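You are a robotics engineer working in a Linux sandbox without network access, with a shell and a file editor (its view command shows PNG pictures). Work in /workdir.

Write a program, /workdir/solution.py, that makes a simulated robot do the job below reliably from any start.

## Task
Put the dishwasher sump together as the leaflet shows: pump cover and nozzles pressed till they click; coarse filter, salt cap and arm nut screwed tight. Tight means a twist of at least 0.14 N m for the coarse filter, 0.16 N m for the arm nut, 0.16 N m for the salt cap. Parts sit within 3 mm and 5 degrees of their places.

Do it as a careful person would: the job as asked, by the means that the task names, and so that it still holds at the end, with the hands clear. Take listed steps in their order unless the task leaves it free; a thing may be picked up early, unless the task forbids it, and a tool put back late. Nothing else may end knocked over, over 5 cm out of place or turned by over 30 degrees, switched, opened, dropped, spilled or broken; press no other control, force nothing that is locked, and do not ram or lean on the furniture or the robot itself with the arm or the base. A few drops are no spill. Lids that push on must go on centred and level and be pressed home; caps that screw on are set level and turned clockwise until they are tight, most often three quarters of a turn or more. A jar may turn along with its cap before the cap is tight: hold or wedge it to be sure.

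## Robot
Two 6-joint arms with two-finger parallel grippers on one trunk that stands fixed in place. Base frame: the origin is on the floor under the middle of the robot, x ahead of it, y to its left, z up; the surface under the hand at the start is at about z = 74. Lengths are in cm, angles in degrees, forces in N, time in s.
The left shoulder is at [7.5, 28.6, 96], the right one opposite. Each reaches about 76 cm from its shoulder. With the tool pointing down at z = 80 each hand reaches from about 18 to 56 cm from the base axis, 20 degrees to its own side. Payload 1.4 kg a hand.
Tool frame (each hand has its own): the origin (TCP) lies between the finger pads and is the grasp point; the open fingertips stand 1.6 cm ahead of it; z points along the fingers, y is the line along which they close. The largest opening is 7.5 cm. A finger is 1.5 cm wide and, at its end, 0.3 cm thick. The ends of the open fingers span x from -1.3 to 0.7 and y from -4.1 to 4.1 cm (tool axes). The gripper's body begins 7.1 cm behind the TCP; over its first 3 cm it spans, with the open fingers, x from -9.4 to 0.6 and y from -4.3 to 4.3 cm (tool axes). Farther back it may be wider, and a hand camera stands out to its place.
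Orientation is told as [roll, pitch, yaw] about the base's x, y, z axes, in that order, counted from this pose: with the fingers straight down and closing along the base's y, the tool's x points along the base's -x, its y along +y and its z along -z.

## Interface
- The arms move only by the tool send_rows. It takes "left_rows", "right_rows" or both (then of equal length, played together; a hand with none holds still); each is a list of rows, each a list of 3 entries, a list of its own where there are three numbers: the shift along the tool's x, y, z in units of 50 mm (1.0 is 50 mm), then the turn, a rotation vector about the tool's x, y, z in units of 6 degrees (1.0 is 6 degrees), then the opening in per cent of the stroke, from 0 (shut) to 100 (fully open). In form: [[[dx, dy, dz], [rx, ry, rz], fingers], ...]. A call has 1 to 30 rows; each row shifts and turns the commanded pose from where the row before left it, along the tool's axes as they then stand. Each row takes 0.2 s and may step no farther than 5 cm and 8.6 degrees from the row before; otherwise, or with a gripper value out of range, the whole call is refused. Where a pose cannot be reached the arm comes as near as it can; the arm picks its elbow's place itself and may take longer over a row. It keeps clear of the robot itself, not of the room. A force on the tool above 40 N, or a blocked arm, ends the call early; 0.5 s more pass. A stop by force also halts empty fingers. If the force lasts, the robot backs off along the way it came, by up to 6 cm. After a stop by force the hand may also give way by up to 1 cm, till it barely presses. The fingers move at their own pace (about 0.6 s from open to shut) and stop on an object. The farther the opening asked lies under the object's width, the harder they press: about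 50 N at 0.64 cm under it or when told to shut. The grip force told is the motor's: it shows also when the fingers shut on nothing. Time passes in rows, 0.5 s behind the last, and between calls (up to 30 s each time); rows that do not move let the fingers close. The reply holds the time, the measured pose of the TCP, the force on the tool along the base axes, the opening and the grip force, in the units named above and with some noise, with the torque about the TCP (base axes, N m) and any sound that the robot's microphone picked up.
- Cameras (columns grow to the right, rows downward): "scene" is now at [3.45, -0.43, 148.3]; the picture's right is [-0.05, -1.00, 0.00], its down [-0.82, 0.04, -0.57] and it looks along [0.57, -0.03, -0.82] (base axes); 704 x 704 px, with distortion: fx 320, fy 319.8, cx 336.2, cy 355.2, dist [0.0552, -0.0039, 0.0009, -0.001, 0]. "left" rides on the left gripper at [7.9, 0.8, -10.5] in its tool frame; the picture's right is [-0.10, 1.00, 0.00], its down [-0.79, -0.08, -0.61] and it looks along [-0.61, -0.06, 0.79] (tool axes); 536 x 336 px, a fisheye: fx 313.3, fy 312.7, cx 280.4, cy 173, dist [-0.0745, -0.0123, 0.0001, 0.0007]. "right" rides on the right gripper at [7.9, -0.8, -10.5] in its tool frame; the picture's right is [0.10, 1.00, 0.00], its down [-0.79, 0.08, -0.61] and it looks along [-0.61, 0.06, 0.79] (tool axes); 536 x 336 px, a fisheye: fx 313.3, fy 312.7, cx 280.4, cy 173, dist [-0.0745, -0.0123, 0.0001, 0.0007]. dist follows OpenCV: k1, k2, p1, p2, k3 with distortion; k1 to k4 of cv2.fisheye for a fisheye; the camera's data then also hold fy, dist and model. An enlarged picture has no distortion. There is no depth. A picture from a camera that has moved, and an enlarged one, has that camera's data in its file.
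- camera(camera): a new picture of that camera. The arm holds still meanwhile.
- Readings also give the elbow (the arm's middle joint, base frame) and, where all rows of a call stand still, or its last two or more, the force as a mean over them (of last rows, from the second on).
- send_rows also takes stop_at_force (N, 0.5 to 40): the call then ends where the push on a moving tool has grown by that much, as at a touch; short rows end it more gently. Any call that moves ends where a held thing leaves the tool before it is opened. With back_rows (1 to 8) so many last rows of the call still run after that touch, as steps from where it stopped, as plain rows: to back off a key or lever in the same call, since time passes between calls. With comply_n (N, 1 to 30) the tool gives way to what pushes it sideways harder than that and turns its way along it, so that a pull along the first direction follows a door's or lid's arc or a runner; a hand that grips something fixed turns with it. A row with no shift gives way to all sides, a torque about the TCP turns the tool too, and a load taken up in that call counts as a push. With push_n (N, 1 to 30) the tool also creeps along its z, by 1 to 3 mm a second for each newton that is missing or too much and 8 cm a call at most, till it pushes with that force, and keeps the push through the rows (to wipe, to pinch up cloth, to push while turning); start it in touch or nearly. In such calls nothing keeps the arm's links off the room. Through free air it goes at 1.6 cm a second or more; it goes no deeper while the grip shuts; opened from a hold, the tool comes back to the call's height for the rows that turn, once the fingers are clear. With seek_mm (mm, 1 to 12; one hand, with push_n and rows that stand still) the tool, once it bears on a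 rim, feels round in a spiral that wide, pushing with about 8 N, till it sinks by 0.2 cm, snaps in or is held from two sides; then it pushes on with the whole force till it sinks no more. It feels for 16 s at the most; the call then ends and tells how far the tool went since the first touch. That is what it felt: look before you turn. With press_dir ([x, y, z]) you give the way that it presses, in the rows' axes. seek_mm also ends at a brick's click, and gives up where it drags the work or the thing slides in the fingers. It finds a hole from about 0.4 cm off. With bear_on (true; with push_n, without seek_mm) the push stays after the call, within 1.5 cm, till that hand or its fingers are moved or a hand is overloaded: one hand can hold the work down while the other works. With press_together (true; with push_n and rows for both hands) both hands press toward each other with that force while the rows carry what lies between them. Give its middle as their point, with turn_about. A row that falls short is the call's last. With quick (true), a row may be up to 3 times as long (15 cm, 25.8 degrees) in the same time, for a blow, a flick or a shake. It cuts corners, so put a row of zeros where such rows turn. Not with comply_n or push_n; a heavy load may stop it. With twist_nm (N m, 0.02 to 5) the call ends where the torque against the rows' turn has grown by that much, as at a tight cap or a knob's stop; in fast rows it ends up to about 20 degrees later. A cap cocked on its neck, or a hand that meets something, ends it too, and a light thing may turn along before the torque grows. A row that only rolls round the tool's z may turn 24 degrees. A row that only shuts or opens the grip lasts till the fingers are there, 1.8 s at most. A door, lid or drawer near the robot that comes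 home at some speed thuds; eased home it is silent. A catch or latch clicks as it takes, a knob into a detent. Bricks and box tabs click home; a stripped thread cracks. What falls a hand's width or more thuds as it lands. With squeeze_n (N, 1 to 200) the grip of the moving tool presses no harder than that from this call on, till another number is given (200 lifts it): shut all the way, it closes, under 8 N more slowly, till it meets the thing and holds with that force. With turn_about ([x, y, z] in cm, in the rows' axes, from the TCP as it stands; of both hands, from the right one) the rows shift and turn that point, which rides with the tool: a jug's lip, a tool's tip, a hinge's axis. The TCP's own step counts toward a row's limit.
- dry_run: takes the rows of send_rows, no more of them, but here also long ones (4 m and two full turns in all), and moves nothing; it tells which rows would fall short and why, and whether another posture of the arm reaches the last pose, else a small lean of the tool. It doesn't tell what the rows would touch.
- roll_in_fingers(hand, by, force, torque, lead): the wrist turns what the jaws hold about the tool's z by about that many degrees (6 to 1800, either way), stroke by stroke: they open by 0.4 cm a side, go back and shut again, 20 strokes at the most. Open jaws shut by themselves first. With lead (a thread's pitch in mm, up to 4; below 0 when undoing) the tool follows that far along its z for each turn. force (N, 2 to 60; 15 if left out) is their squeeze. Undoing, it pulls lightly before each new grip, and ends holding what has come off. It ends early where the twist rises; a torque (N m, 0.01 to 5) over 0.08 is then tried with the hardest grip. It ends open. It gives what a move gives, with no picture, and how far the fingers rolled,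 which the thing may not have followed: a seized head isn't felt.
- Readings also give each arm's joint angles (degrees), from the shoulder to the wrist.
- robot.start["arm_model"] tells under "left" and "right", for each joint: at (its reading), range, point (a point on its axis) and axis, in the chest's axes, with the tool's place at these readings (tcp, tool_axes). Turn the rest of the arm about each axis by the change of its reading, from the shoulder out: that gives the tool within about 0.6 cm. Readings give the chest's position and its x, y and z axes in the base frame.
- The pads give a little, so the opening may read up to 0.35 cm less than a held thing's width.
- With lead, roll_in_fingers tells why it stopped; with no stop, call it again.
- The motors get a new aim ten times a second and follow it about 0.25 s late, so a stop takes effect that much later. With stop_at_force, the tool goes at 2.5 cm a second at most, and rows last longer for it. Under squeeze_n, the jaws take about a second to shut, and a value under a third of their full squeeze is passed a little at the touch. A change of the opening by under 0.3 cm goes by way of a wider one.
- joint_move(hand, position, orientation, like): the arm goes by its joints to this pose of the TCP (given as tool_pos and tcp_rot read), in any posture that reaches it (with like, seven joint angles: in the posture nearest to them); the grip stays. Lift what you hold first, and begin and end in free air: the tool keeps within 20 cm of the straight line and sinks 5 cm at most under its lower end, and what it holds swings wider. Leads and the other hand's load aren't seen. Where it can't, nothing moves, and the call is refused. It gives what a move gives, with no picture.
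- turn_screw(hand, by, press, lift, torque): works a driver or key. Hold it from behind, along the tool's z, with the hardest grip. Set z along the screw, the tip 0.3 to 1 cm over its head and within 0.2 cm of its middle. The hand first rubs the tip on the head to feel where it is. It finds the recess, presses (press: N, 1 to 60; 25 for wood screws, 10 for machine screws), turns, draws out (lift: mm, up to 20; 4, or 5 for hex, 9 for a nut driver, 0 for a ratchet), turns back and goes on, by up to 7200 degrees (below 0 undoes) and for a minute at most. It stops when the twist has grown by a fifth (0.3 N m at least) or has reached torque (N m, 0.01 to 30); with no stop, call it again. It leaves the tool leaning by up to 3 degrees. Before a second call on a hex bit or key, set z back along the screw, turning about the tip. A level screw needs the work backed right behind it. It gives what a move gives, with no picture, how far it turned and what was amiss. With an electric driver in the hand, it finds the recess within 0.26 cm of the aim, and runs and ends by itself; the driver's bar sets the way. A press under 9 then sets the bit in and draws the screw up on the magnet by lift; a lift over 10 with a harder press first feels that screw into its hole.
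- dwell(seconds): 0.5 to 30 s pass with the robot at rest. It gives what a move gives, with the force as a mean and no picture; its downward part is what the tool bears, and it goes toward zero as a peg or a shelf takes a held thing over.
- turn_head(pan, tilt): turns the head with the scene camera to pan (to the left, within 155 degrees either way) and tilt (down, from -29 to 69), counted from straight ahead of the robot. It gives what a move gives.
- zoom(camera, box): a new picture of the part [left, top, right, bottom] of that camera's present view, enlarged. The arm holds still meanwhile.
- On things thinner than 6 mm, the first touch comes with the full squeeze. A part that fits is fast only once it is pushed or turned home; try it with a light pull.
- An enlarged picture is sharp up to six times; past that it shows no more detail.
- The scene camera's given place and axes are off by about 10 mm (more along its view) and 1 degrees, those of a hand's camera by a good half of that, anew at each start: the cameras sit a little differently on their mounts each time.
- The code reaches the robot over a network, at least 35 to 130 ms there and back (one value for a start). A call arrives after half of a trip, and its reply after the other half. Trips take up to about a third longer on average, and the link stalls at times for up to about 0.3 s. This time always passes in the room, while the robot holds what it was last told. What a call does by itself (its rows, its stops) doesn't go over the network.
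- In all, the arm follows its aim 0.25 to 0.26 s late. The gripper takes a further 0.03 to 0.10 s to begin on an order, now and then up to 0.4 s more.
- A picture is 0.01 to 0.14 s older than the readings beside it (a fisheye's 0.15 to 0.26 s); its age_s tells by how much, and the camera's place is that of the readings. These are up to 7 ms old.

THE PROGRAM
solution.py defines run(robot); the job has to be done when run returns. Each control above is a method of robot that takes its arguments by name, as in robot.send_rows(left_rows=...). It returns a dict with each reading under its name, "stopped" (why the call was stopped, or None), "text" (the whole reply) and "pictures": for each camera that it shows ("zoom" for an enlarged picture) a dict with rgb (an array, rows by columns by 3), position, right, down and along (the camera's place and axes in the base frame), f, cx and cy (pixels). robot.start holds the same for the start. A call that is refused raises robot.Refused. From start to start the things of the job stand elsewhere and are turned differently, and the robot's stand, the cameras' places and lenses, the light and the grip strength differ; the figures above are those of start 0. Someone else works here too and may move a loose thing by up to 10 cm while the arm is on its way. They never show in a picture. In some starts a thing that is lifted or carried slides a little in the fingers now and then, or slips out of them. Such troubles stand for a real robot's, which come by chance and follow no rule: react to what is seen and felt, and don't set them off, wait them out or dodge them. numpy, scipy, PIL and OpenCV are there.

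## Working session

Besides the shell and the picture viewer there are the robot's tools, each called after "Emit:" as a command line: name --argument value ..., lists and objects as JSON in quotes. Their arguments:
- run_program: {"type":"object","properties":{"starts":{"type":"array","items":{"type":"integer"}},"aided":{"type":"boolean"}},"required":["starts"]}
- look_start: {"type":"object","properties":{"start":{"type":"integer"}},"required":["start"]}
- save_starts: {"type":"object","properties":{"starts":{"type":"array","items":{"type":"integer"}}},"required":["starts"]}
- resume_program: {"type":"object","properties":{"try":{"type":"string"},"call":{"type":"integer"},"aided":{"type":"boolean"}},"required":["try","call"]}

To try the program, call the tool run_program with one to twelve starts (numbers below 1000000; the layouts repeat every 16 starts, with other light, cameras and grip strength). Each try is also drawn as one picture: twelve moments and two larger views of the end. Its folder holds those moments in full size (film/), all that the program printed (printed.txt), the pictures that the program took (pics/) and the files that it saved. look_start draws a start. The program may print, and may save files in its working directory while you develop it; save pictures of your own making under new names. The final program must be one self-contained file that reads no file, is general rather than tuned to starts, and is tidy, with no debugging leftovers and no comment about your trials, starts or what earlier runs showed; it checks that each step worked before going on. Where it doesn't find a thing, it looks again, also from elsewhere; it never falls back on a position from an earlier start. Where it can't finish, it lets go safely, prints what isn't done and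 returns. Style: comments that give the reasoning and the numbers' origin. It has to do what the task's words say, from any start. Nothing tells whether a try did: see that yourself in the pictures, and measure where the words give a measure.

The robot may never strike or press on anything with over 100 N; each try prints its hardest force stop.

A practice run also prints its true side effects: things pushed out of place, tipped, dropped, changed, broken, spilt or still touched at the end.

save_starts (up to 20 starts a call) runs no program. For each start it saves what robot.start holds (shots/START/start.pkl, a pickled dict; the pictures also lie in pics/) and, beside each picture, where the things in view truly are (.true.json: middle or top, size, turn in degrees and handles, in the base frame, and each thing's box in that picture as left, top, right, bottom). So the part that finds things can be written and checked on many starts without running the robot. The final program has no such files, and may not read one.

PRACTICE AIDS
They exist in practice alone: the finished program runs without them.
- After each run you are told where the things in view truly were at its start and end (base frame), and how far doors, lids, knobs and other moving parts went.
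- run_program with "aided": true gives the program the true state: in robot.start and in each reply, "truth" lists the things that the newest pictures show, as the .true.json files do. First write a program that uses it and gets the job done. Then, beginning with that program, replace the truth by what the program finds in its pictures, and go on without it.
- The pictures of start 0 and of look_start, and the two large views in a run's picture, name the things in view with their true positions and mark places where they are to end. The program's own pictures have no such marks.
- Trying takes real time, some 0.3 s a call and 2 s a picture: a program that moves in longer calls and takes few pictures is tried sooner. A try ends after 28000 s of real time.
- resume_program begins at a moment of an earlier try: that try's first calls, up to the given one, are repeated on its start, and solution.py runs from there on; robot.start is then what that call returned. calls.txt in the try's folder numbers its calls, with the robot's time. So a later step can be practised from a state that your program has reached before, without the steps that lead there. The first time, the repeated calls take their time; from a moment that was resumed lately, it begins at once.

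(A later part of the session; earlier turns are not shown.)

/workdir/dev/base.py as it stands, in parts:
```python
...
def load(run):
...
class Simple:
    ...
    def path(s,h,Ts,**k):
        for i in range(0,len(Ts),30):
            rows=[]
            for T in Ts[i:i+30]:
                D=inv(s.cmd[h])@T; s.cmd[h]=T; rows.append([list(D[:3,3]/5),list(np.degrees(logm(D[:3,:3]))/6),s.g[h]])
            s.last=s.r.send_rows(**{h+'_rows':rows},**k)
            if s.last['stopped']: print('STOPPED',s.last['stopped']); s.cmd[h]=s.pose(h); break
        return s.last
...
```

```bash
cd /workdir && grep -n -B22 "SEATED pump cover" runs/020_start25/notes.txt | cut -c1-200; sed -n 1464,1496p solution.py; grep -n "^def fitted" -A75 solution.py; python - <<'EOF'
import cv2,numpy as np
ims=[]
for n in (129,136,138,143,154):
    im=cv2.imread(f'/workdir/runs/047_start912343/pics/{n}_zoom.png'); print(im.shape)
    ims.append(cv2.resize(np.clip(im*2.0,0,255).astype('uint8'),(400,400),interpolation=cv2.INTER_AREA))
cv2.imwrite('/workdir/tmp/cov.png',np.hstack(ims))
EOF
```

```text
85-  sight sump 0.782 762 [ 0.03  0.06  0.02  0.04 -0.17  0.  ]
86-   sink 1.10 [-0.    0.04  0.93 -0.22 -0.06 -0.79]
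87-   sink 0.85 [ 0.    0.09  0.8   0.11 -0.15 -0.06]
88-   sink 0.10 [ 0.09  0.02  0.59  0.11 -0.15 -0.06]
89-   bear 3 [ 0.06 -0.02  0.52  0.08  0.14  0.05] [-0.2  1.8  3.3]
90-   bear 6 [-0.04 -0.06  0.44  0.15  0.25  0.  ] [-2.    2.07  6.47]
91-   bear 9 [-0.06 -0.08  0.35  0.14  0.35 -0.19] [ 1.55 -0.37 10.52]
92-   bear 12 [-0.08 -0.07  0.2   0.26  0.87 -0.27] [-2.87  2.75 13.83]
93-   bear 15 [-0.09 -0.01 -0.58  0.69  0.59 -0.59] [-2.29  1.68 17.13]
94-   bear 18 [-0.01  0.14 -0.7   1.44  0.44 -0.57] [-5.41  2.74 24.69]
95-  BLOCKED 0.6 [0. 0. 0.]
96-   sink 1.45 [-0.07  0.09  1.53  0.17  0.06  0.1 ]
97-  load pump cover 0.74 339 [-0.06  0.    0.    2.44  6.74  2.13] 3.49
98-  sight sump 0.723 747 [-0.01  0.01  0.04 -0.29  0.14 -0.18]
99-   sink 1.10 [-0.13  0.19  0.84 -0.24  0.65  0.09]
100-   sink 0.85 [-0.02  0.01  0.88 -0.33  0.24 -0.05]
101-   sink 0.10 [ 0.23 -0.16  0.8  -0.85 -0.35 -0.1 ]
102-   bear 3 [-0.17 -0.11  0.41 -0.15  0.46  0.15] [-0.5  0.2 -0.1]
103-  !! ['heard: snap']
104-   bear 6 [-0.2  -0.19 -0.08 -0.2   0.26 -0.22] [ 1.14 -0.26  3.94]
105-  sight sump 0.739 744 [ 0.1  -0.13  0.11 -0.07 -0.94 -0.17]
106-  placed pump cover 0.732 392 [-0.08 -0.02  0.01 -0.13  0.73  3.03]
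107:SEATED pump cover [-0.06 -0.01  0.01] [-0.13  0.73  3.03] [([51.2, 1.8, 77.3], [75.8, 78.9], 0, -84.0)]
    def sight_load(self, arm):
        """Updates how the load sits in the fingers, where it may have slid. Gives the picture."""
        load, tool = arm.load, arm.pose
        load.pose = arm.held
        pinch = frame(tool, apply(tool, PINCH))    # it turns and slides about the pads
        axes, place = np.kron(np.eye(2), tool[:3, :3]), inv(pinch) @ load.pose
        fits = []
        for looseness in (1, 3.5) if arm.width > 0.2 else ():
            view = arm.look(around(load, 0.6 * looseness))
            prior = axes @ np.diag(looseness * np.array([0.2, 0.04, 0.2, 1.2 * DEG, 5 * DEG, 2 * DEG])) ** 2 @ axes.T
            fit = fitted([view], [(load.shape, place)], pinch, prior, self.models(load))
            fits.append((fit.quality, looseness, fit.pose, view))
            if fit.quality > 0.65:
                break
        if not fits or max(fits)[0] < 0.5:
            raise Mishap(f"the {load.name} is not seen in the fingers")
        load.pose = max(fits)[2] @ place
        arm.hold = inv(tool) @ load.pose
        return max(fits)[3]


# ----------------------------------------------------------------------------------------------
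# Taking things and putting them down.
# ----------------------------------------------------------------------------------------------
STAGING = (29, 58, -49, 37)    # the part of the mat that is easy to reach and clear of the leaflet
EASY = 9                       # a plan that costs more is worth a second grasp
# Where a hand waits, and a second place: x, y, z, and yaw and pitch in degrees. They are as high as the
# wrist allows, and the camera has the sump and its own half of the mat beside the shut fingers.
POSTS = {"left": ((27, 48, 104, -13, 23), (23, 9, 104, -14, 16)),
         "right": ((23, -48, 104, 7, 21), (26, -15, 103, -12, 16))}


class Hands(Bench):
466:def fitted(views, parts, guess, prior, others=(), tries=3):
467-    """The pose near guess at which parts, a list of (shape, place), best explain the pictures."""
468-    starts = [guess] + likely_poses(views[0], parts, guess, prior, others, tries)
469-    fits = [snapped(views, parts, start, guess, prior, others) for start in starts]
470-    most = max(fit.count for fit in fits) + 1
471-
472-    def merit(fit):
473-        gone = offset(fit.pose, guess)
474-        return fit.quality * (fit.count / most) ** 0.3 - 0.002 * gone @ np.linalg.solve(prior, gone)
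475-
476-    return max(fits, key=merit)
477-
478-
479-# ----------------------------------------------------------------------------------------------
480-# The kit. Its sizes were measured by fitting these same models to close pictures from many sides.
481-# Every thing has its origin in the middle of its foot, z up and x along its length or its rib.
482-# ----------------------------------------------------------------------------------------------
483-TABLE = 74.0
484-
485-# Places on the sump, whose x points to the salt neck's end and whose y points away from the robot.
486-FLOOR, DECK = 1.2, 5.2
487-BALL_SEAT, PUMP, STUD = (-9.75, -3.6), (-9.05, 2.21), (-2.74, -0.49)
488-SPINDLE, NECK = (3.57, 1.83), (10.59, -3.96)
489-INNER_HOLE, OUTER_HOLE = 4.77, 8.44    # from the middle of the nozzle arm
490-SIEVE_REST = (-1.75, 0.47, -1.4)       # the block on which the sieve is laid out, from the sieve
491-
492-
493-def sump_shape():
494-    shape = Shape(0.3).box(14.25, 7.77, 0.1, DECK, solid=False).block(-14.25, 14.25, -7.77, 7.77, 0, FLOOR)
495-    shape.rectangle(-12.77, 6.29, -5.98, 5.98, DECK).rectangle(-12.77, 6.29, -5.98, 5.98, FLOOR)
496-    shape.block(-14.25, -12.77, -7.77, 7.77, 0, DECK).block(6.29, 14.25, -7.77, 7.77, 0, DECK)
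497-    shape.block(-14.25, 14.25, -7.77, -5.98, 0, DECK).block(-14.25, 14.25, 5.98, 7.77, 0, DECK)
498-    shape.block(-16.6, 16.6, -1.2, 1.2, 0, 0.7)    # the tabs with their bolts
499-    shape.block(-10.1, -8, 7.77, 11, 0, 3.3).block(2.5, 4.6, 7.77, 11, 0, 3.3)    # the pipe stubs
500-    for at, outer, inner, foot, top in ((PUMP, 2.48, 2.15, FLOOR, 2.35), (STUD, 2.97, 2.55, FLOOR, 1.87),
501-                                        (BALL_SEAT, 1.25, 0.52, FLOOR, 1.96), (NECK, 1.93, 1.47, DECK, 6.57)):
502-        shape.lathe([(outer, foot), (outer, top), (inner, top), (inner, foot)], at, faint=(0, 3))
503-    shape.lathe([(0.24, FLOOR), (0.24, 2.82), (0, 2.82)], PUMP, faint=(0,))
504-    shape.lathe([(0.283, FLOOR), (0.283, 2.82), (0, 2.82)], STUD, faint=(0,))
505-    return shape.lathe([(1.305, FLOOR), (1.305, 8.87), (0.694, 8.87), (0.694, 11.85), (0.496, 11.85),
506-                        (0.496, 13.13), (0, 13.13)], SPINDLE, faint=(4,))
507-
508-
509-def leaflet_shape():
510-    """An A3 sheet that leans back at 60 degrees; a flight of steps stands in for it and its prop."""
511-    shape = Shape(0.5).lines((-21, -7.4, 0.4), (21, -7.4, 0.4), (21, 7.4, 26.3), (-21, 7.4, 26.3), (-21, -7.4, 0.4))
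512-    for share in np.arange(1, 9) / 8:
513-        shape.block(-20.5, 20.5, 14.8 * share - 8.8, 8, 0, 26 * share)
514-    return shape
515-
516-
517-def sieve_shape():
518-    """The sieve's origin is in its collar. Its dots are the best edges that it has."""
519-    shape = Shape(0.25).block(-10.6, 9.6, -6.1, 7.1, 0, 0.17)
520-    shape.rectangle(-10.57, 9.57, -6.06, 7.06, 0.35).rectangle(-10.18, 9.18, -5.67, 6.7, 0.35)
521-    shape.lathe([(2.92, 0.18), (2.92, 1.2), (2.64, 1.2), (2.64, 0.18)], faint=(0, 3))
522-    for x, y in itertools.product(2 * np.arange(9) - 8.32, 2 * np.arange(5) - 3.07):
523-        if np.hypot(x, y) > 3.6 and np.hypot(x - 6.3, y - 2.3) > 2.3:
524-            shape.circle(0.75, 0.18, (x, y))
525-    return shape.circle(1.4, 0.18, np.subtract(SPINDLE, STUD))
526-
527-
528-def coarse_filter_shape():
529-    shape = Shape(0.15).box(1.965, 0.37, 6, 7.33)
530-    for z in (1.26, 2.54, 3.74, 4.7):    # the hoops of its lattice
531-        shape.circle(1.81, z)
532-    return shape.lathe([(1.804, 0.11), (1.804, 5.51), (2.394, 5.51), (2.394, 5.9), (2.295, 6), (0, 6)], faint=(1,))
533-
534-
535-def nozzle_arm_shape():
536-    shape = Shape(0.15).box(10.15, 1.233, 0.125, 1.353, solid=False).block(-10.15, 10.15, -1.23, 1.23, 0.125, 1.25)
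537-    for x in (-OUTER_HOLE, -INNER_HOLE, INNER_HOLE, OUTER_HOLE):
538-        shape.circle(0.388, 1.26, (x, 0))    # the foot of the hole's chamfer
539-    return shape.lathe([(1.678, 0.125), (1.678, 2), (0.707, 2), (0.707, 0)], faint=(0, 3))
540-
541-
(536, 536, 3)
(536, 536, 3)
(536, 536, 3)
(536, 536, 3)
(536, 536, 3)
```

View /workdir/tmp/cov.png

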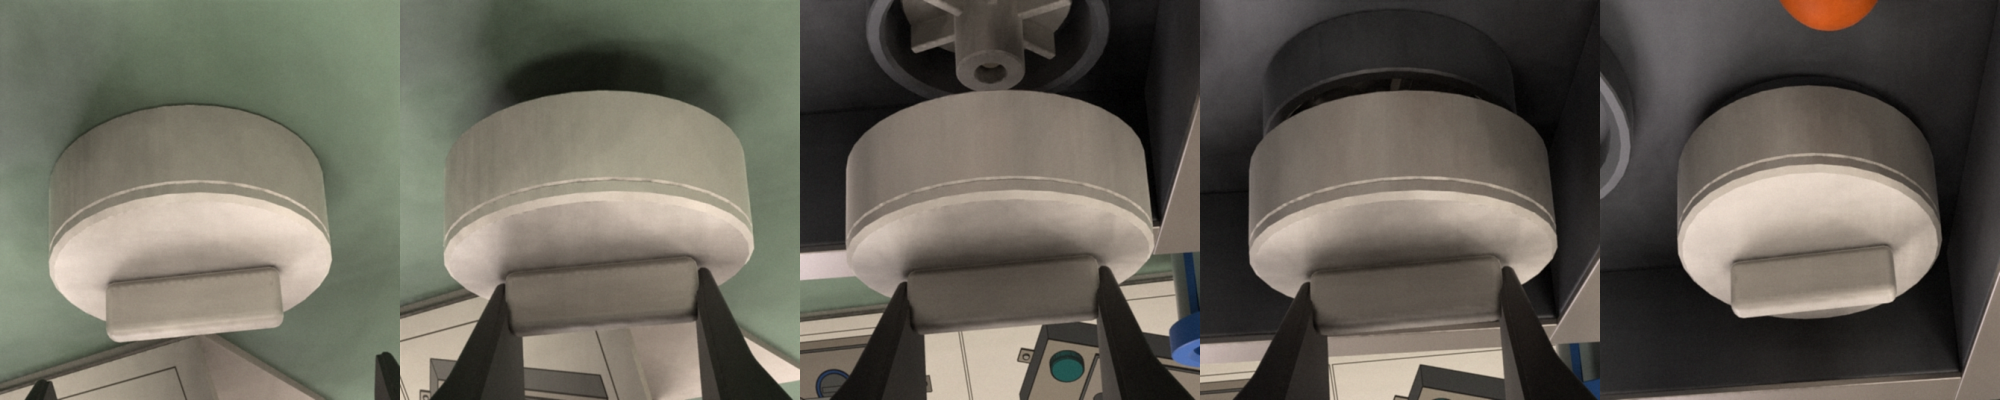

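Emit:
run_program --starts '[7112,81241,152026,240027,333340,471133,605566,912351]'

```text
start 7112: the program ran to its end; ended at 1821 s after 1012 calls; force stops 0; side effects: none; picture: runs/048_start7112/film.png
truly, at the start (base frame, cm): pump impeller middle [43.5, -35.0, 76.3], turned -122.0 degrees; valve ball middle [35.4, -47.9, 76.0], turned -32.0 degrees; flat sieve middle [44.6, 19.8, 76.0], turned -88.0 degrees; fine filter middle [66.8, 13.3, 77.0], turned -110.0 degrees; thrust ring middle [40.6, -39.6, 75.7], turned -122.0 degrees; nozzle arm middle [60.9, -25.6, 75.0], turned -91.0 degrees; pump cover middle [73.4, 22.7, 75.5], turned -81.0 degrees; coarse filter middle [57.3, 14.9, 77.6], turned -124.0 degrees; arm nut middle [37.8, -44.0, 76.0], turned -122.0 degrees; yellow nozzle middle [32.8, -39.7, 75.6], turned -122.0 degrees; green nozzle middle [38.2, -31.3, 75.6], turned -122.0 degrees; green nozzle middle [30.1, -44.0, 75.6], turned -122.0 degrees; yellow nozzle middle [35.5, -35.5, 75.6], turned -122.0 degrees; salt cap middle [69.7, -44.6, 74.9], turned -62.0 degrees; peg board middle [37.5, -39.8, 74.9], turned -122.0 degrees; sieve rest middle [44.6, 21.1, 74.7], turned -88.0 degrees
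truly, at the end (base frame, cm): pump impeller middle [51.2, 1.8, 76.2], turned -73.0 degrees; valve ball middle [45.4, 2.5, 76.5], turned 15.0 degrees; flat sieve middle [49.1, -4.0, 79.8], turned -90.0 degrees; fine filter middle [48.5, -4.5, 78.4], turned -129.0 degrees; thrust ring middle [50.8, -10.8, 83.4], turned -86.0 degrees; nozzle arm middle [50.8, -10.8, 84.8], turned -90.0 degrees; coarse filter middle [48.5, -4.5, 79.7], turned 79.0 degrees; arm nut middle [50.8, -10.8, 86.7], turned -53.0 degrees; yellow nozzle middle [50.8, -2.3, 85.4], turned -23.0 degrees; green nozzle middle [50.8, -6.0, 85.4], turned -94.0 degrees; green nozzle middle [50.8, -15.6, 85.4], turned -79.0 degrees; yellow nozzle middle [50.8, -19.3, 85.4], turned -100.0 degrees; salt cap middle [45.0, -17.8, 80.2], turned 148.0 degrees; marker ball middle [42.0, 55.0, 76.5], turned -90.0 degrees; brass thumb nut middle [44.5, 49.5, 75.7], turned -90.0 degrees; marker ball middle [42.0, 60.0, 76.5], turned -90.0 degrees
The sump is put together.

start 81241: the program ran to its end; ended at 1751 s after 956 calls; force stops 0; side effects: none; picture: runs/048_start81241/film.png
truly, at the start (base frame, cm): pump impeller middle [43.4, -33.8, 76.3], turned -108.0 degrees; valve ball middle [38.7, -48.3, 76.0], turned -18.0 degrees; flat sieve middle [39.1, 24.9, 76.0], turned -97.0 degrees; fine filter middle [63.0, 12.4, 77.0], turned -118.0 degrees; thrust ring middle [41.7, -39.0, 75.7], turned -108.0 degrees; nozzle arm middle [61.6, -36.0, 75.0], turned -82.0 degrees; pump cover middle [68.2, 34.1, 75.5], turned -80.0 degrees; coarse filter middle [58.5, 22.8, 77.6], turned -81.0 degrees; arm nut middle [40.1, -43.9, 76.0], turned -108.0 degrees; yellow nozzle middle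 [34.2, -41.1, 75.6], turned -108.0 degrees; green nozzle middle [37.3, -31.6, 75.6], turned -108.0 degrees; green nozzle middle [32.7, -45.8, 75.6], turned -108.0 degrees; yellow nozzle middle [35.7, -36.3, 75.6], turned -108.0 degrees; salt cap middle [68.6, -50.9, 74.9], turned -79.0 degrees; peg board middle [38.8, -39.9, 74.9], turned -108.0 degrees; sieve rest middle [39.3, 26.1, 74.7], turned -97.0 degrees
truly, at the end (base frame, cm): pump impeller middle [51.2, 1.8, 76.2], turned -70.0 degrees; valve ball middle [45.4, 2.5, 76.5], turned 38.0 degrees; flat sieve middle [49.0, -4.0, 79.8], turned -90.0 degrees; fine filter middle [48.5, -4.5, 78.4], turned -139.0 degrees; thrust ring middle [50.8, -10.8, 83.4], turned -81.0 degrees; nozzle arm middle [50.8, -10.8, 84.8], turned -90.0 degrees; pump cover middle [51.2, 1.8, 77.3], turned -89.0 degrees; coarse filter middle [48.5, -4.5, 79.7], turned 80.0 degrees; arm nut middle [50.8, -10.8, 86.7], turned -38.0 degrees; yellow nozzle middle [50.8, -19.4, 85.4], turned -83.0 degrees; green nozzle middle [50.8, -15.7, 85.4], turned -90.0 degrees; green nozzle middle [50.8, -6.0, 85.4], turned -49.0 degrees; yellow nozzle middle [50.7, -2.3, 85.4], turned -18.0 degrees; salt cap middle [45.0, -17.8, 80.2], turned -160.0 degrees; marker ball middle [42.0, 55.0, 76.5], turned -90.0 degrees; brass thumb nut middle [44.5, 49.5, 75.7], turned -90.0 degrees
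The sump is put together.

start 152026: the program ran to its end; ended at 1765 s after 959 calls; force stops 0; side effects: none; picture: runs/048_start152026/film.png
truly, at the start (base frame, cm): pump impeller middle [41.2, -30.1, 76.3], turned -82.0 degrees; valve ball middle [43.3, -45.1, 76.0], turned 8.0 degrees; flat sieve middle [38.2, 23.4, 76.0], turned -59.0 degrees; fine filter middle [64.0, 10.0, 77.0], turned -84.0 degrees; thrust ring middle [41.9, -35.4, 75.7], turned -82.0 degrees; nozzle arm middle [57.4, -34.9, 75.0], turned -91.0 degrees; pump cover middle [62.3, 31.1, 75.5], turned -85.0 degrees; coarse filter middle [65.1, 17.9, 77.6], turned -104.0 degrees; arm nut middle [42.7, -40.6, 76.0], turned -82.0 degrees; yellow nozzle middle [36.1, -40.6, 75.6], turned -82.0 degrees; green nozzle middle [34.7, -30.7, 75.6], turned -82.0 degrees; green nozzle middle [36.8, -45.5, 75.6], turned -82.0 degrees; yellow nozzle middle [35.4, -35.6, 75.6], turned -82.0 degrees; salt cap middle [72.6, -47.6, 74.9], turned -106.0 degrees; peg board middle [39.7, -37.5, 74.9], turned -82.0 degrees; sieve rest middle [37.5, 24.5, 74.7], turned -59.0 degrees
truly, at the end (base frame, cm): pump impeller middle [51.2, 1.8, 76.2], turned -42.0 degrees; valve ball middle [45.4, 2.5, 76.5], turned 52.0 degrees; flat sieve middle [49.1, -4.0, 79.8], turned -91.0 degrees; fine filter middle [48.6, -4.6, 78.4], turned -104.0 degrees; thrust ring middle [50.8, -10.8, 83.4], turned -53.0 degrees; nozzle arm middle [50.8, -10.8, 84.8], turned -90.0 degrees; pump cover middle [51.2, 1.8, 77.3], turned -92.0 degrees; coarse filter middle [48.5, -4.5, 79.7], turned 79.0 degrees; arm nut middle [50.8, -10.8, 86.7], turned -14.0 degrees; yellow nozzle middle [50.8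, -19.3, 85.4], turned -55.0 degrees; green nozzle middle [50.8, -6.0, 85.4], turned -75.0 degrees; green nozzle middle [50.8, -15.6, 85.4], turned -43.0 degrees; yellow nozzle middle [50.8, -2.3, 85.4], turned -85.0 degrees; salt cap middle [45.0, -17.8, 80.2], turned 142.0 degrees; marker ball middle [42.0, 55.0, 76.5], turned -90.0 degrees; brass thumb nut middle [44.5, 49.5, 75.7], turned -90.0 degrees
Setback: the coarse filter is not where it was.
The sump is put together.

start 240027: the program ran to its end; ended at 1709 s after 928 calls; force stops 0; side effects: none; picture: runs/048_start240027/film.png
truly, at the start (base frame, cm): pump impeller middle [35.2, -29.8, 76.3], turned -53.0 degrees; valve ball middle [44.4, -42.0, 76.0], turned 37.0 degrees; flat sieve middle [42.5, 22.0, 76.0], turned -120.0 degrees; fine filter middle [62.1, 9.1, 77.0], turned -93.0 degrees; thrust ring middle [38.5, -34.1, 75.7], turned -53.0 degrees; nozzle arm middle [62.2, -35.5, 75.0], turned -103.0 degrees; pump cover middle [60.6, 28.2, 75.5], turned -62.0 degrees; coarse filter middle [69.1, 23.8, 77.6], turned -105.0 degrees; arm nut middle [41.6, -38.3, 76.0], turned -53.0 degrees; yellow nozzle middle [35.9, -41.5, 75.6], turned -53.0 degrees; green nozzle middle [29.9, -33.5, 75.6], turned -53.0 degrees; green nozzle middle [38.9, -45.5, 75.6], turned -53.0 degrees; yellow nozzle middle [32.9, -37.5, 75.6], turned -53.0 degrees; salt cap middle [51.8, -53.7, 74.9], turned -94.0 degrees; peg board middle [37.6, -37.1, 74.9], turned -53.0 degrees; sieve rest middle [43.1, 23.1, 74.7], turned -120.0 degrees
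truly, at the end (base frame, cm): pump impeller middle [51.2, 1.8, 76.2], turned 27.0 degrees; valve ball middle [45.4, 2.5, 76.5], turned 67.0 degrees; flat sieve middle [49.0, -4.0, 79.8], turned -90.0 degrees; fine filter middle [48.5, -4.5, 78.4], turned -114.0 degrees; thrust ring middle [50.8, -10.8, 83.4], turned -20.0 degrees; nozzle arm middle [50.8, -10.8, 84.8], turned -90.0 degrees; pump cover middle [51.2, 1.8, 77.3], turned -92.0 degrees; coarse filter middle [48.5, -4.5, 79.7], turned 80.0 degrees; arm nut middle [50.8, -10.8, 86.7], turned 5.0 degrees; yellow nozzle middle [50.8, -19.3, 85.4], turned -25.0 degrees; green nozzle middle [50.8, -15.6, 85.4], turned -56.0 degrees; green nozzle middle [50.8, -6.0, 85.4], turned -4.0 degrees; yellow nozzle middle [50.8, -2.3, 85.4], turned 55.0 degrees; salt cap middle [45.0, -17.8, 80.2], turned 165.0 degrees; marker ball middle [42.0, 55.0, 76.5], turned -90.0 degrees; brass thumb nut middle [44.5, 49.5, 75.7], turned -90.0 degrees
The sump is put together.

start 333340: the program ran to its end; ended at 1785 s after 998 calls; force stops 0; side effects: none; picture: runs/048_start333340/film.png
truly, at the start (base frame, cm): pump impeller middle [51.4, -31.0, 76.3], turned -113.0 degrees; valve ball middle [45.4, -44.9, 76.0], turned -23.0 degrees; flat sieve middle [40.2, 26.2, 76.0], turned -62.0 degrees; fine filter middle [59.7, 14.9, 77.0], turned -58.0 degrees; thrust ring middle [49.2, -35.9, 75.7], turned -113.0 degrees; nozzle arm middle [59.5, -37.0, 75.0], turned -90.0 degrees; pump cover middle [66.0, 28.6, 75.5], turned -64.0 degrees; coarse filter middle [72.8, 12.5, 77.6], turned -80.0 degrees; arm nut middle [47.2, -40.7, 76.0], turned -113.0 degrees; yellow nozzle middle [41.6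, -37.3, 75.6], turned -113.0 degrees; green nozzle middle [45.5, -28.1, 75.6], turned -113.0 degrees; green nozzle middle [39.6, -41.9, 75.6], turned -113.0 degrees; yellow nozzle middle [43.5, -32.7, 75.6], turned -113.0 degrees; salt cap middle [69.2, -53.2, 74.9], turned -91.0 degrees; sieve rest middle [39.6, 27.3, 74.7], turned -62.0 degrees; peg board middle [46.2, -36.6, 74.9], turned -113.0 degrees
truly, at the end (base frame, cm): pump impeller middle [51.2, 1.8, 76.2], turned -74.0 degrees; valve ball middle [45.4, 2.5, 76.5], turned 9.0 degrees; flat sieve middle [49.1, -4.0, 79.8], turned -90.0 degrees; fine filter middle [48.6, -4.5, 78.4], turned -78.0 degrees; thrust ring middle [50.8, -10.8, 83.4], turned -84.0 degrees; nozzle arm middle [50.8, -10.8, 84.8], turned -90.0 degrees; pump cover middle [51.2, 1.8, 77.3], turned -90.0 degrees; coarse filter middle [48.5, -4.5, 79.7], turned 80.0 degrees; arm nut middle [50.8, -10.8, 86.7], turned -44.0 degrees; yellow nozzle middle [50.8, -2.3, 85.4], turned -63.0 degrees; green nozzle middle [50.8, -6.0, 85.4], turned -94.0 degrees; green nozzle middle [50.8, -15.6, 85.4], turned -79.0 degrees; yellow nozzle middle [50.9, -19.3, 85.4], turned -92.0 degrees; salt cap middle [45.0, -17.8, 80.2], turned -171.0 degrees; marker ball middle [42.0, 55.0, 76.5], turned -90.0 degrees; brass thumb nut middle [44.5, 49.5, 75.7], turned -90.0 degrees
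The sump is put together.

start 471133: the program ran to its end; ended at 1734 s after 943 calls; force stops 0; side effects: none; picture: runs/048_start471133/film.png
truly, at the start (base frame, cm): pump impeller middle [48.0, -29.8, 76.3], turned -108.0 degrees; valve ball middle [43.4, -44.3, 76.0], turned -18.0 degrees; flat sieve middle [38.3, 18.9, 76.0], turned -81.0 degrees; fine filter middle [64.2, 10.0, 77.0], turned -61.0 degrees; thrust ring middle [46.3, -34.9, 75.7], turned -108.0 degrees; nozzle arm middle [62.7, -28.0, 75.0], turned -120.0 degrees; pump cover middle [56.1, 27.6, 75.5], turned -109.0 degrees; coarse filter middle [52.0, 15.1, 77.6], turned -89.0 degrees; arm nut middle [44.8, -39.9, 76.0], turned -108.0 degrees; yellow nozzle middle [38.8, -37.1, 75.6], turned -108.0 degrees; green nozzle middle [41.9, -27.5, 75.6], turned -108.0 degrees; green nozzle middle [37.3, -41.8, 75.6], turned -108.0 degrees; yellow nozzle middle [40.3, -32.3, 75.6], turned -108.0 degrees; salt cap middle [64.1, -45.4, 74.9], turned -69.0 degrees; peg board middle [43.4, -35.9, 74.9], turned -108.0 degrees; sieve rest middle [38.2, 20.2, 74.7], turned -81.0 degrees
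truly, at the end (base frame, cm): pump impeller middle [51.2, 1.8, 76.2], turned -75.0 degrees; valve ball middle [45.4, 2.5, 76.5], turned 9.0 degrees; flat sieve middle [49.0, -4.0, 79.8], turned -90.0 degrees; fine filter middle [48.6, -4.5, 78.4], turned -81.0 degrees; thrust ring middle [50.8, -10.8, 83.4], turned -79.0 degrees; nozzle arm middle [50.8, -10.8, 84.8], turned -89.0 degrees; pump cover middle [51.2, 1.8, 77.3], turned -90.0 degrees; coarse filter middle [48.5, -4.5, 79.7], turned 79.0 degrees; arm nut middle [50.8, -10.8, 86.7], turned -49.0 degrees; yellow nozzle middle [51.0, -19.3, 85.4], turned -92.0 degrees; green nozzle middle [50.9, -15.6, 85.4], turned -96.0 degrees; green nozzle middle [50.7, -6.0, 85.4], turned -56.0 degrees; yellow nozzle middle [50.7, -2.3, 85.4], turned -79.0 degrees; salt cap middle [45.0, -17.8, 80.2], turned 170.0 degrees; marker ball middle [42.0, 55.0, 76.5], turned -90.0 degrees; brass thumb nut middle [44.5, 49.5, 75.7], turned -90.0 degrees
The sump is put together.

start 605566: the program ran to its end; ended at 1737 s after 916 calls; force stops 0; side effects: none; picture: runs/048_start605566/film.png
truly, at the start (base frame, cm): pump impeller middle [38.9, -31.5, 76.3], turned -53.0 degrees; valve ball middle [48.1, -43.6, 76.0], turned 37.0 degrees; flat sieve middle [37.2, 18.1, 76.0], turned -92.0 degrees; fine filter middle [49.4, 15.9, 77.0], turned -104.0 degrees; thrust ring middle [42.1, -35.8, 75.7], turned -53.0 degrees; nozzle arm middle [56.6, -35.8, 75.0], turned -91.0 degrees; pump cover middle [58.4, 30.1, 75.5], turned -104.0 degrees; coarse filter middle [65.0, 21.2, 77.6], turned -101.0 degrees; arm nut middle [45.3, -40.0, 76.0], turned -53.0 degrees; yellow nozzle middle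 [39.6, -43.2, 75.6], turned -53.0 degrees; green nozzle middle [33.5, -35.2, 75.6], turned -53.0 degrees; green nozzle middle [42.6, -47.2, 75.6], turned -53.0 degrees; yellow nozzle middle [36.5, -39.2, 75.6], turned -53.0 degrees; salt cap middle [58.6, -56.0, 74.9], turned -73.0 degrees; sieve rest middle [37.2, 19.4, 74.7], turned -92.0 degrees; peg board middle [41.2, -38.8, 74.9], turned -53.0 degrees
truly, at the end (base frame, cm): pump impeller middle [51.2, 1.8, 76.2], turned -25.0 degrees; valve ball middle [45.4, 2.5, 76.5], turned 75.0 degrees; flat sieve middle [49.0, -4.1, 79.8], turned -90.0 degrees; fine filter middle [48.5, -4.5, 78.4], turned -122.0 degrees; thrust ring middle [50.8, -10.8, 83.4], turned -12.0 degrees; nozzle arm middle [50.8, -10.8, 84.8], turned -89.0 degrees; coarse filter middle [48.5, -4.5, 79.7], turned 80.0 degrees; arm nut middle [50.8, -10.8, 86.7], turned 17.0 degrees; yellow nozzle middle [50.7, -2.3, 85.4], turned -4.0 degrees; green nozzle middle [50.9, -15.6, 85.4], turned -24.0 degrees; green nozzle middle [50.7, -6.0, 85.4], turned -6.0 degrees; yellow nozzle middle [50.9, -19.3, 85.4], turned -34.0 degrees; salt cap middle [45.0, -17.8, 80.2], turned 177.0 degrees; marker ball middle [42.0, 55.0, 76.5], turned -90.0 degrees; brass thumb nut middle [44.5, 49.5, 75.7], turned -90.0 degrees; marker ball middle [42.0, 60.0, 76.5], turned -90.0 degrees
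The sump is put together.

start 912351: the program ran to its end; ended at 1691 s after 944 calls; force stops 0; side effects: none; picture: runs/048_start912351/film.png
truly, at the start (base frame, cm): pump impeller middle [47.4, -31.0, 76.3], turned -80.0 degrees; valve ball middle [50.0, -46.0, 76.0], turned 10.0 degrees; flat sieve middle [37.2, 24.2, 76.0], turned -86.0 degrees; fine filter middle [64.8, 5.7, 77.0], turned -81.0 degrees; thrust ring middle [48.3, -36.3, 75.7], turned -80.0 degrees; nozzle arm middle [57.6, -34.9, 75.0], turned -91.0 degrees; pump cover middle [70.1, 26.9, 75.5], turned -124.0 degrees; coarse filter middle [59.1, 23.6, 77.6], turned -130.0 degrees; arm nut middle [49.2, -41.5, 76.0], turned -80.0 degrees; yellow nozzle middle [42.6, -41.7, 75.6], turned -80.0 degrees; green nozzle middle [40.9, -31.9, 75.6], turned -80.0 degrees; green nozzle middle [43.5, -46.6, 75.6], turned -80.0 degrees; yellow nozzle middle [41.8, -36.8, 75.6], turned -80.0 degrees; salt cap middle [73.6, -43.2, 74.9], turned -105.0 degrees; sieve rest middle [37.1, 25.4, 74.7], turned -86.0 degrees; peg board middle [46.1, -38.6, 74.9], turned -80.0 degrees
truly, at the end (base frame, cm): pump impeller middle [51.2, 1.8, 76.2], turned -35.0 degrees; valve ball middle [45.4, 2.5, 76.5], turned 19.0 degrees; flat sieve middle [49.0, -4.1, 79.8], turned -90.0 degrees; fine filter middle [48.6, -4.5, 78.4], turned -100.0 degrees; thrust ring middle [50.8, -10.8, 83.4], turned -46.0 degrees; nozzle arm middle [50.8, -10.8, 84.8], turned -89.0 degrees; coarse filter middle [48.5, -4.5, 79.7], turned 80.0 degrees; arm nut middle [50.8, -10.8, 86.7], turned -11.0 degrees; yellow nozzle middle [50.7, -2.3, 85.4], turned -33.0 degrees; green nozzle middle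 [50.9, -15.6, 85.4], turned -61.0 degrees; green nozzle middle [50.7, -6.0, 85.4], turned -32.0 degrees; yellow nozzle middle [50.9, -19.3, 85.4], turned -51.0 degrees; salt cap middle [45.0, -17.8, 80.2], turned 155.0 degrees; marker ball middle [42.0, 55.0, 76.5], turned -90.0 degrees; brass thumb nut middle [44.5, 49.5, 75.7], turned -90.0 degrees; marker ball middle [42.0, 60.0, 76.5], turned -90.0 degrees
The sump is put together.
```

```bash
cd /workdir && cmp solution.py tmp/sol_047.py && cmp solution.py runs/048_start7112/solution.py && echo unchanged; python - <<'EOF'
import glob,os,json
import numpy as np
from PIL import Image, ImageDraw
runs=['047_start152018','047_start333332','047_start471125','047_start605558','048_start7112','048_start605566','048_start912351']
sheet=Image.new('RGB',(1600,800))
for i,r in enumerate(runs):
    fs=sorted(glob.glob(f'runs/{r}/pics/*_zoom.json'), key=lambda f:int(os.path.basename(f).split('_')[0]))
    head=[json.load(open(f))['position'][2]>135 for f in fs]
    ends=[k for k in range(1,len(fs)) if head[k] and not head[k-1]]
    k=ends[3]   # after the sump search, the ball, the impeller and the cover
    im=Image.open(fs[k-2][:-4]+'png').convert('RGB').resize((400,400))
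    ImageDraw.Draw(im).text((2,2),r+' '+os.path.basename(fs[k-2]),fill=(255,255,0))
    sheet.paste(im,((i%4)*400,(i//4)*400))
sheet.save('tmp/covers.png')
EOF
```

```text
unchanged
```

View /workdir/tmp/covers.png

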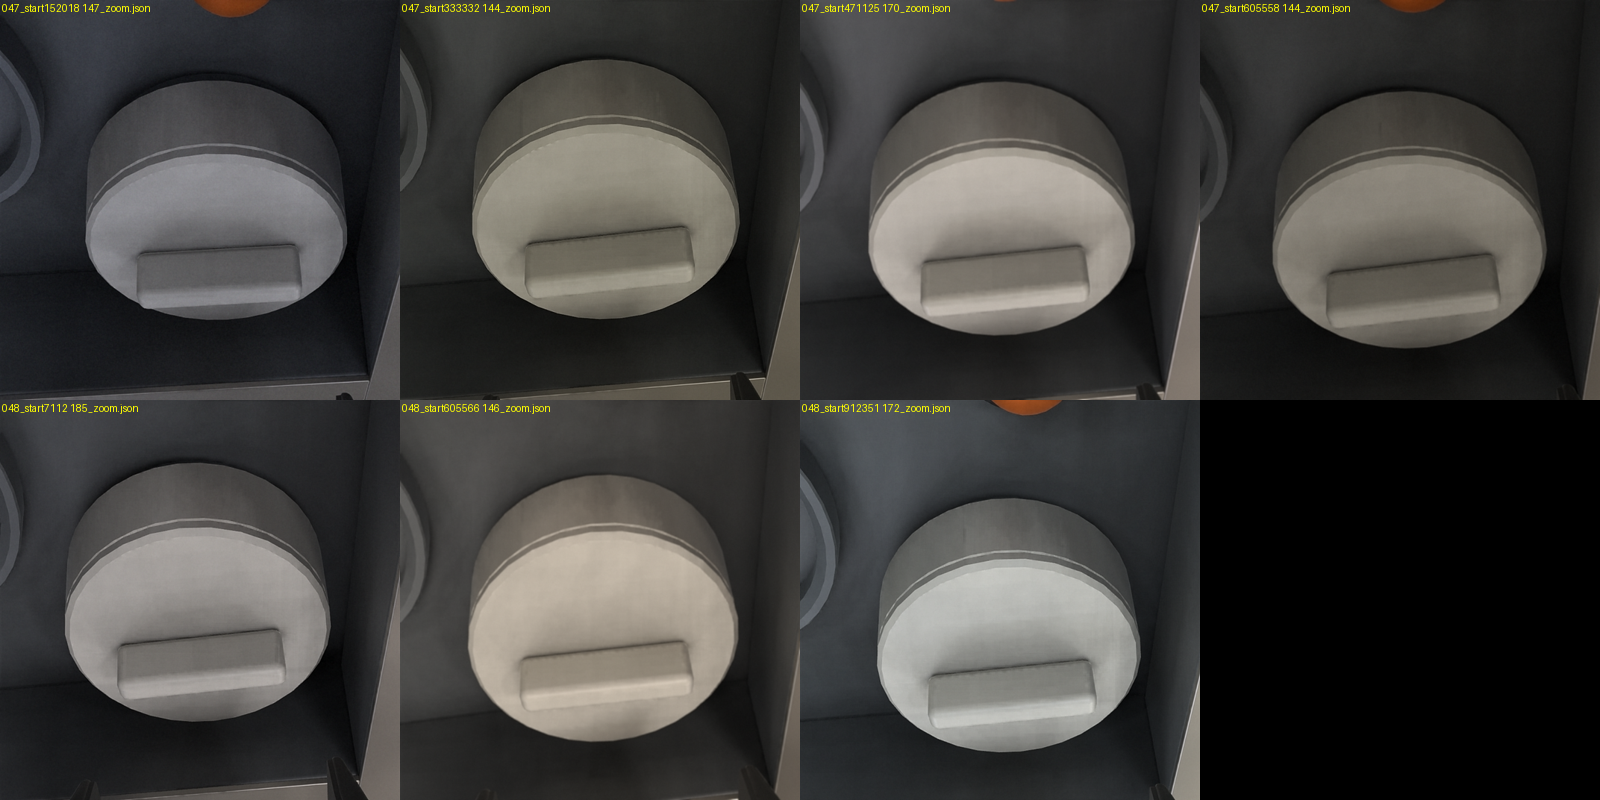

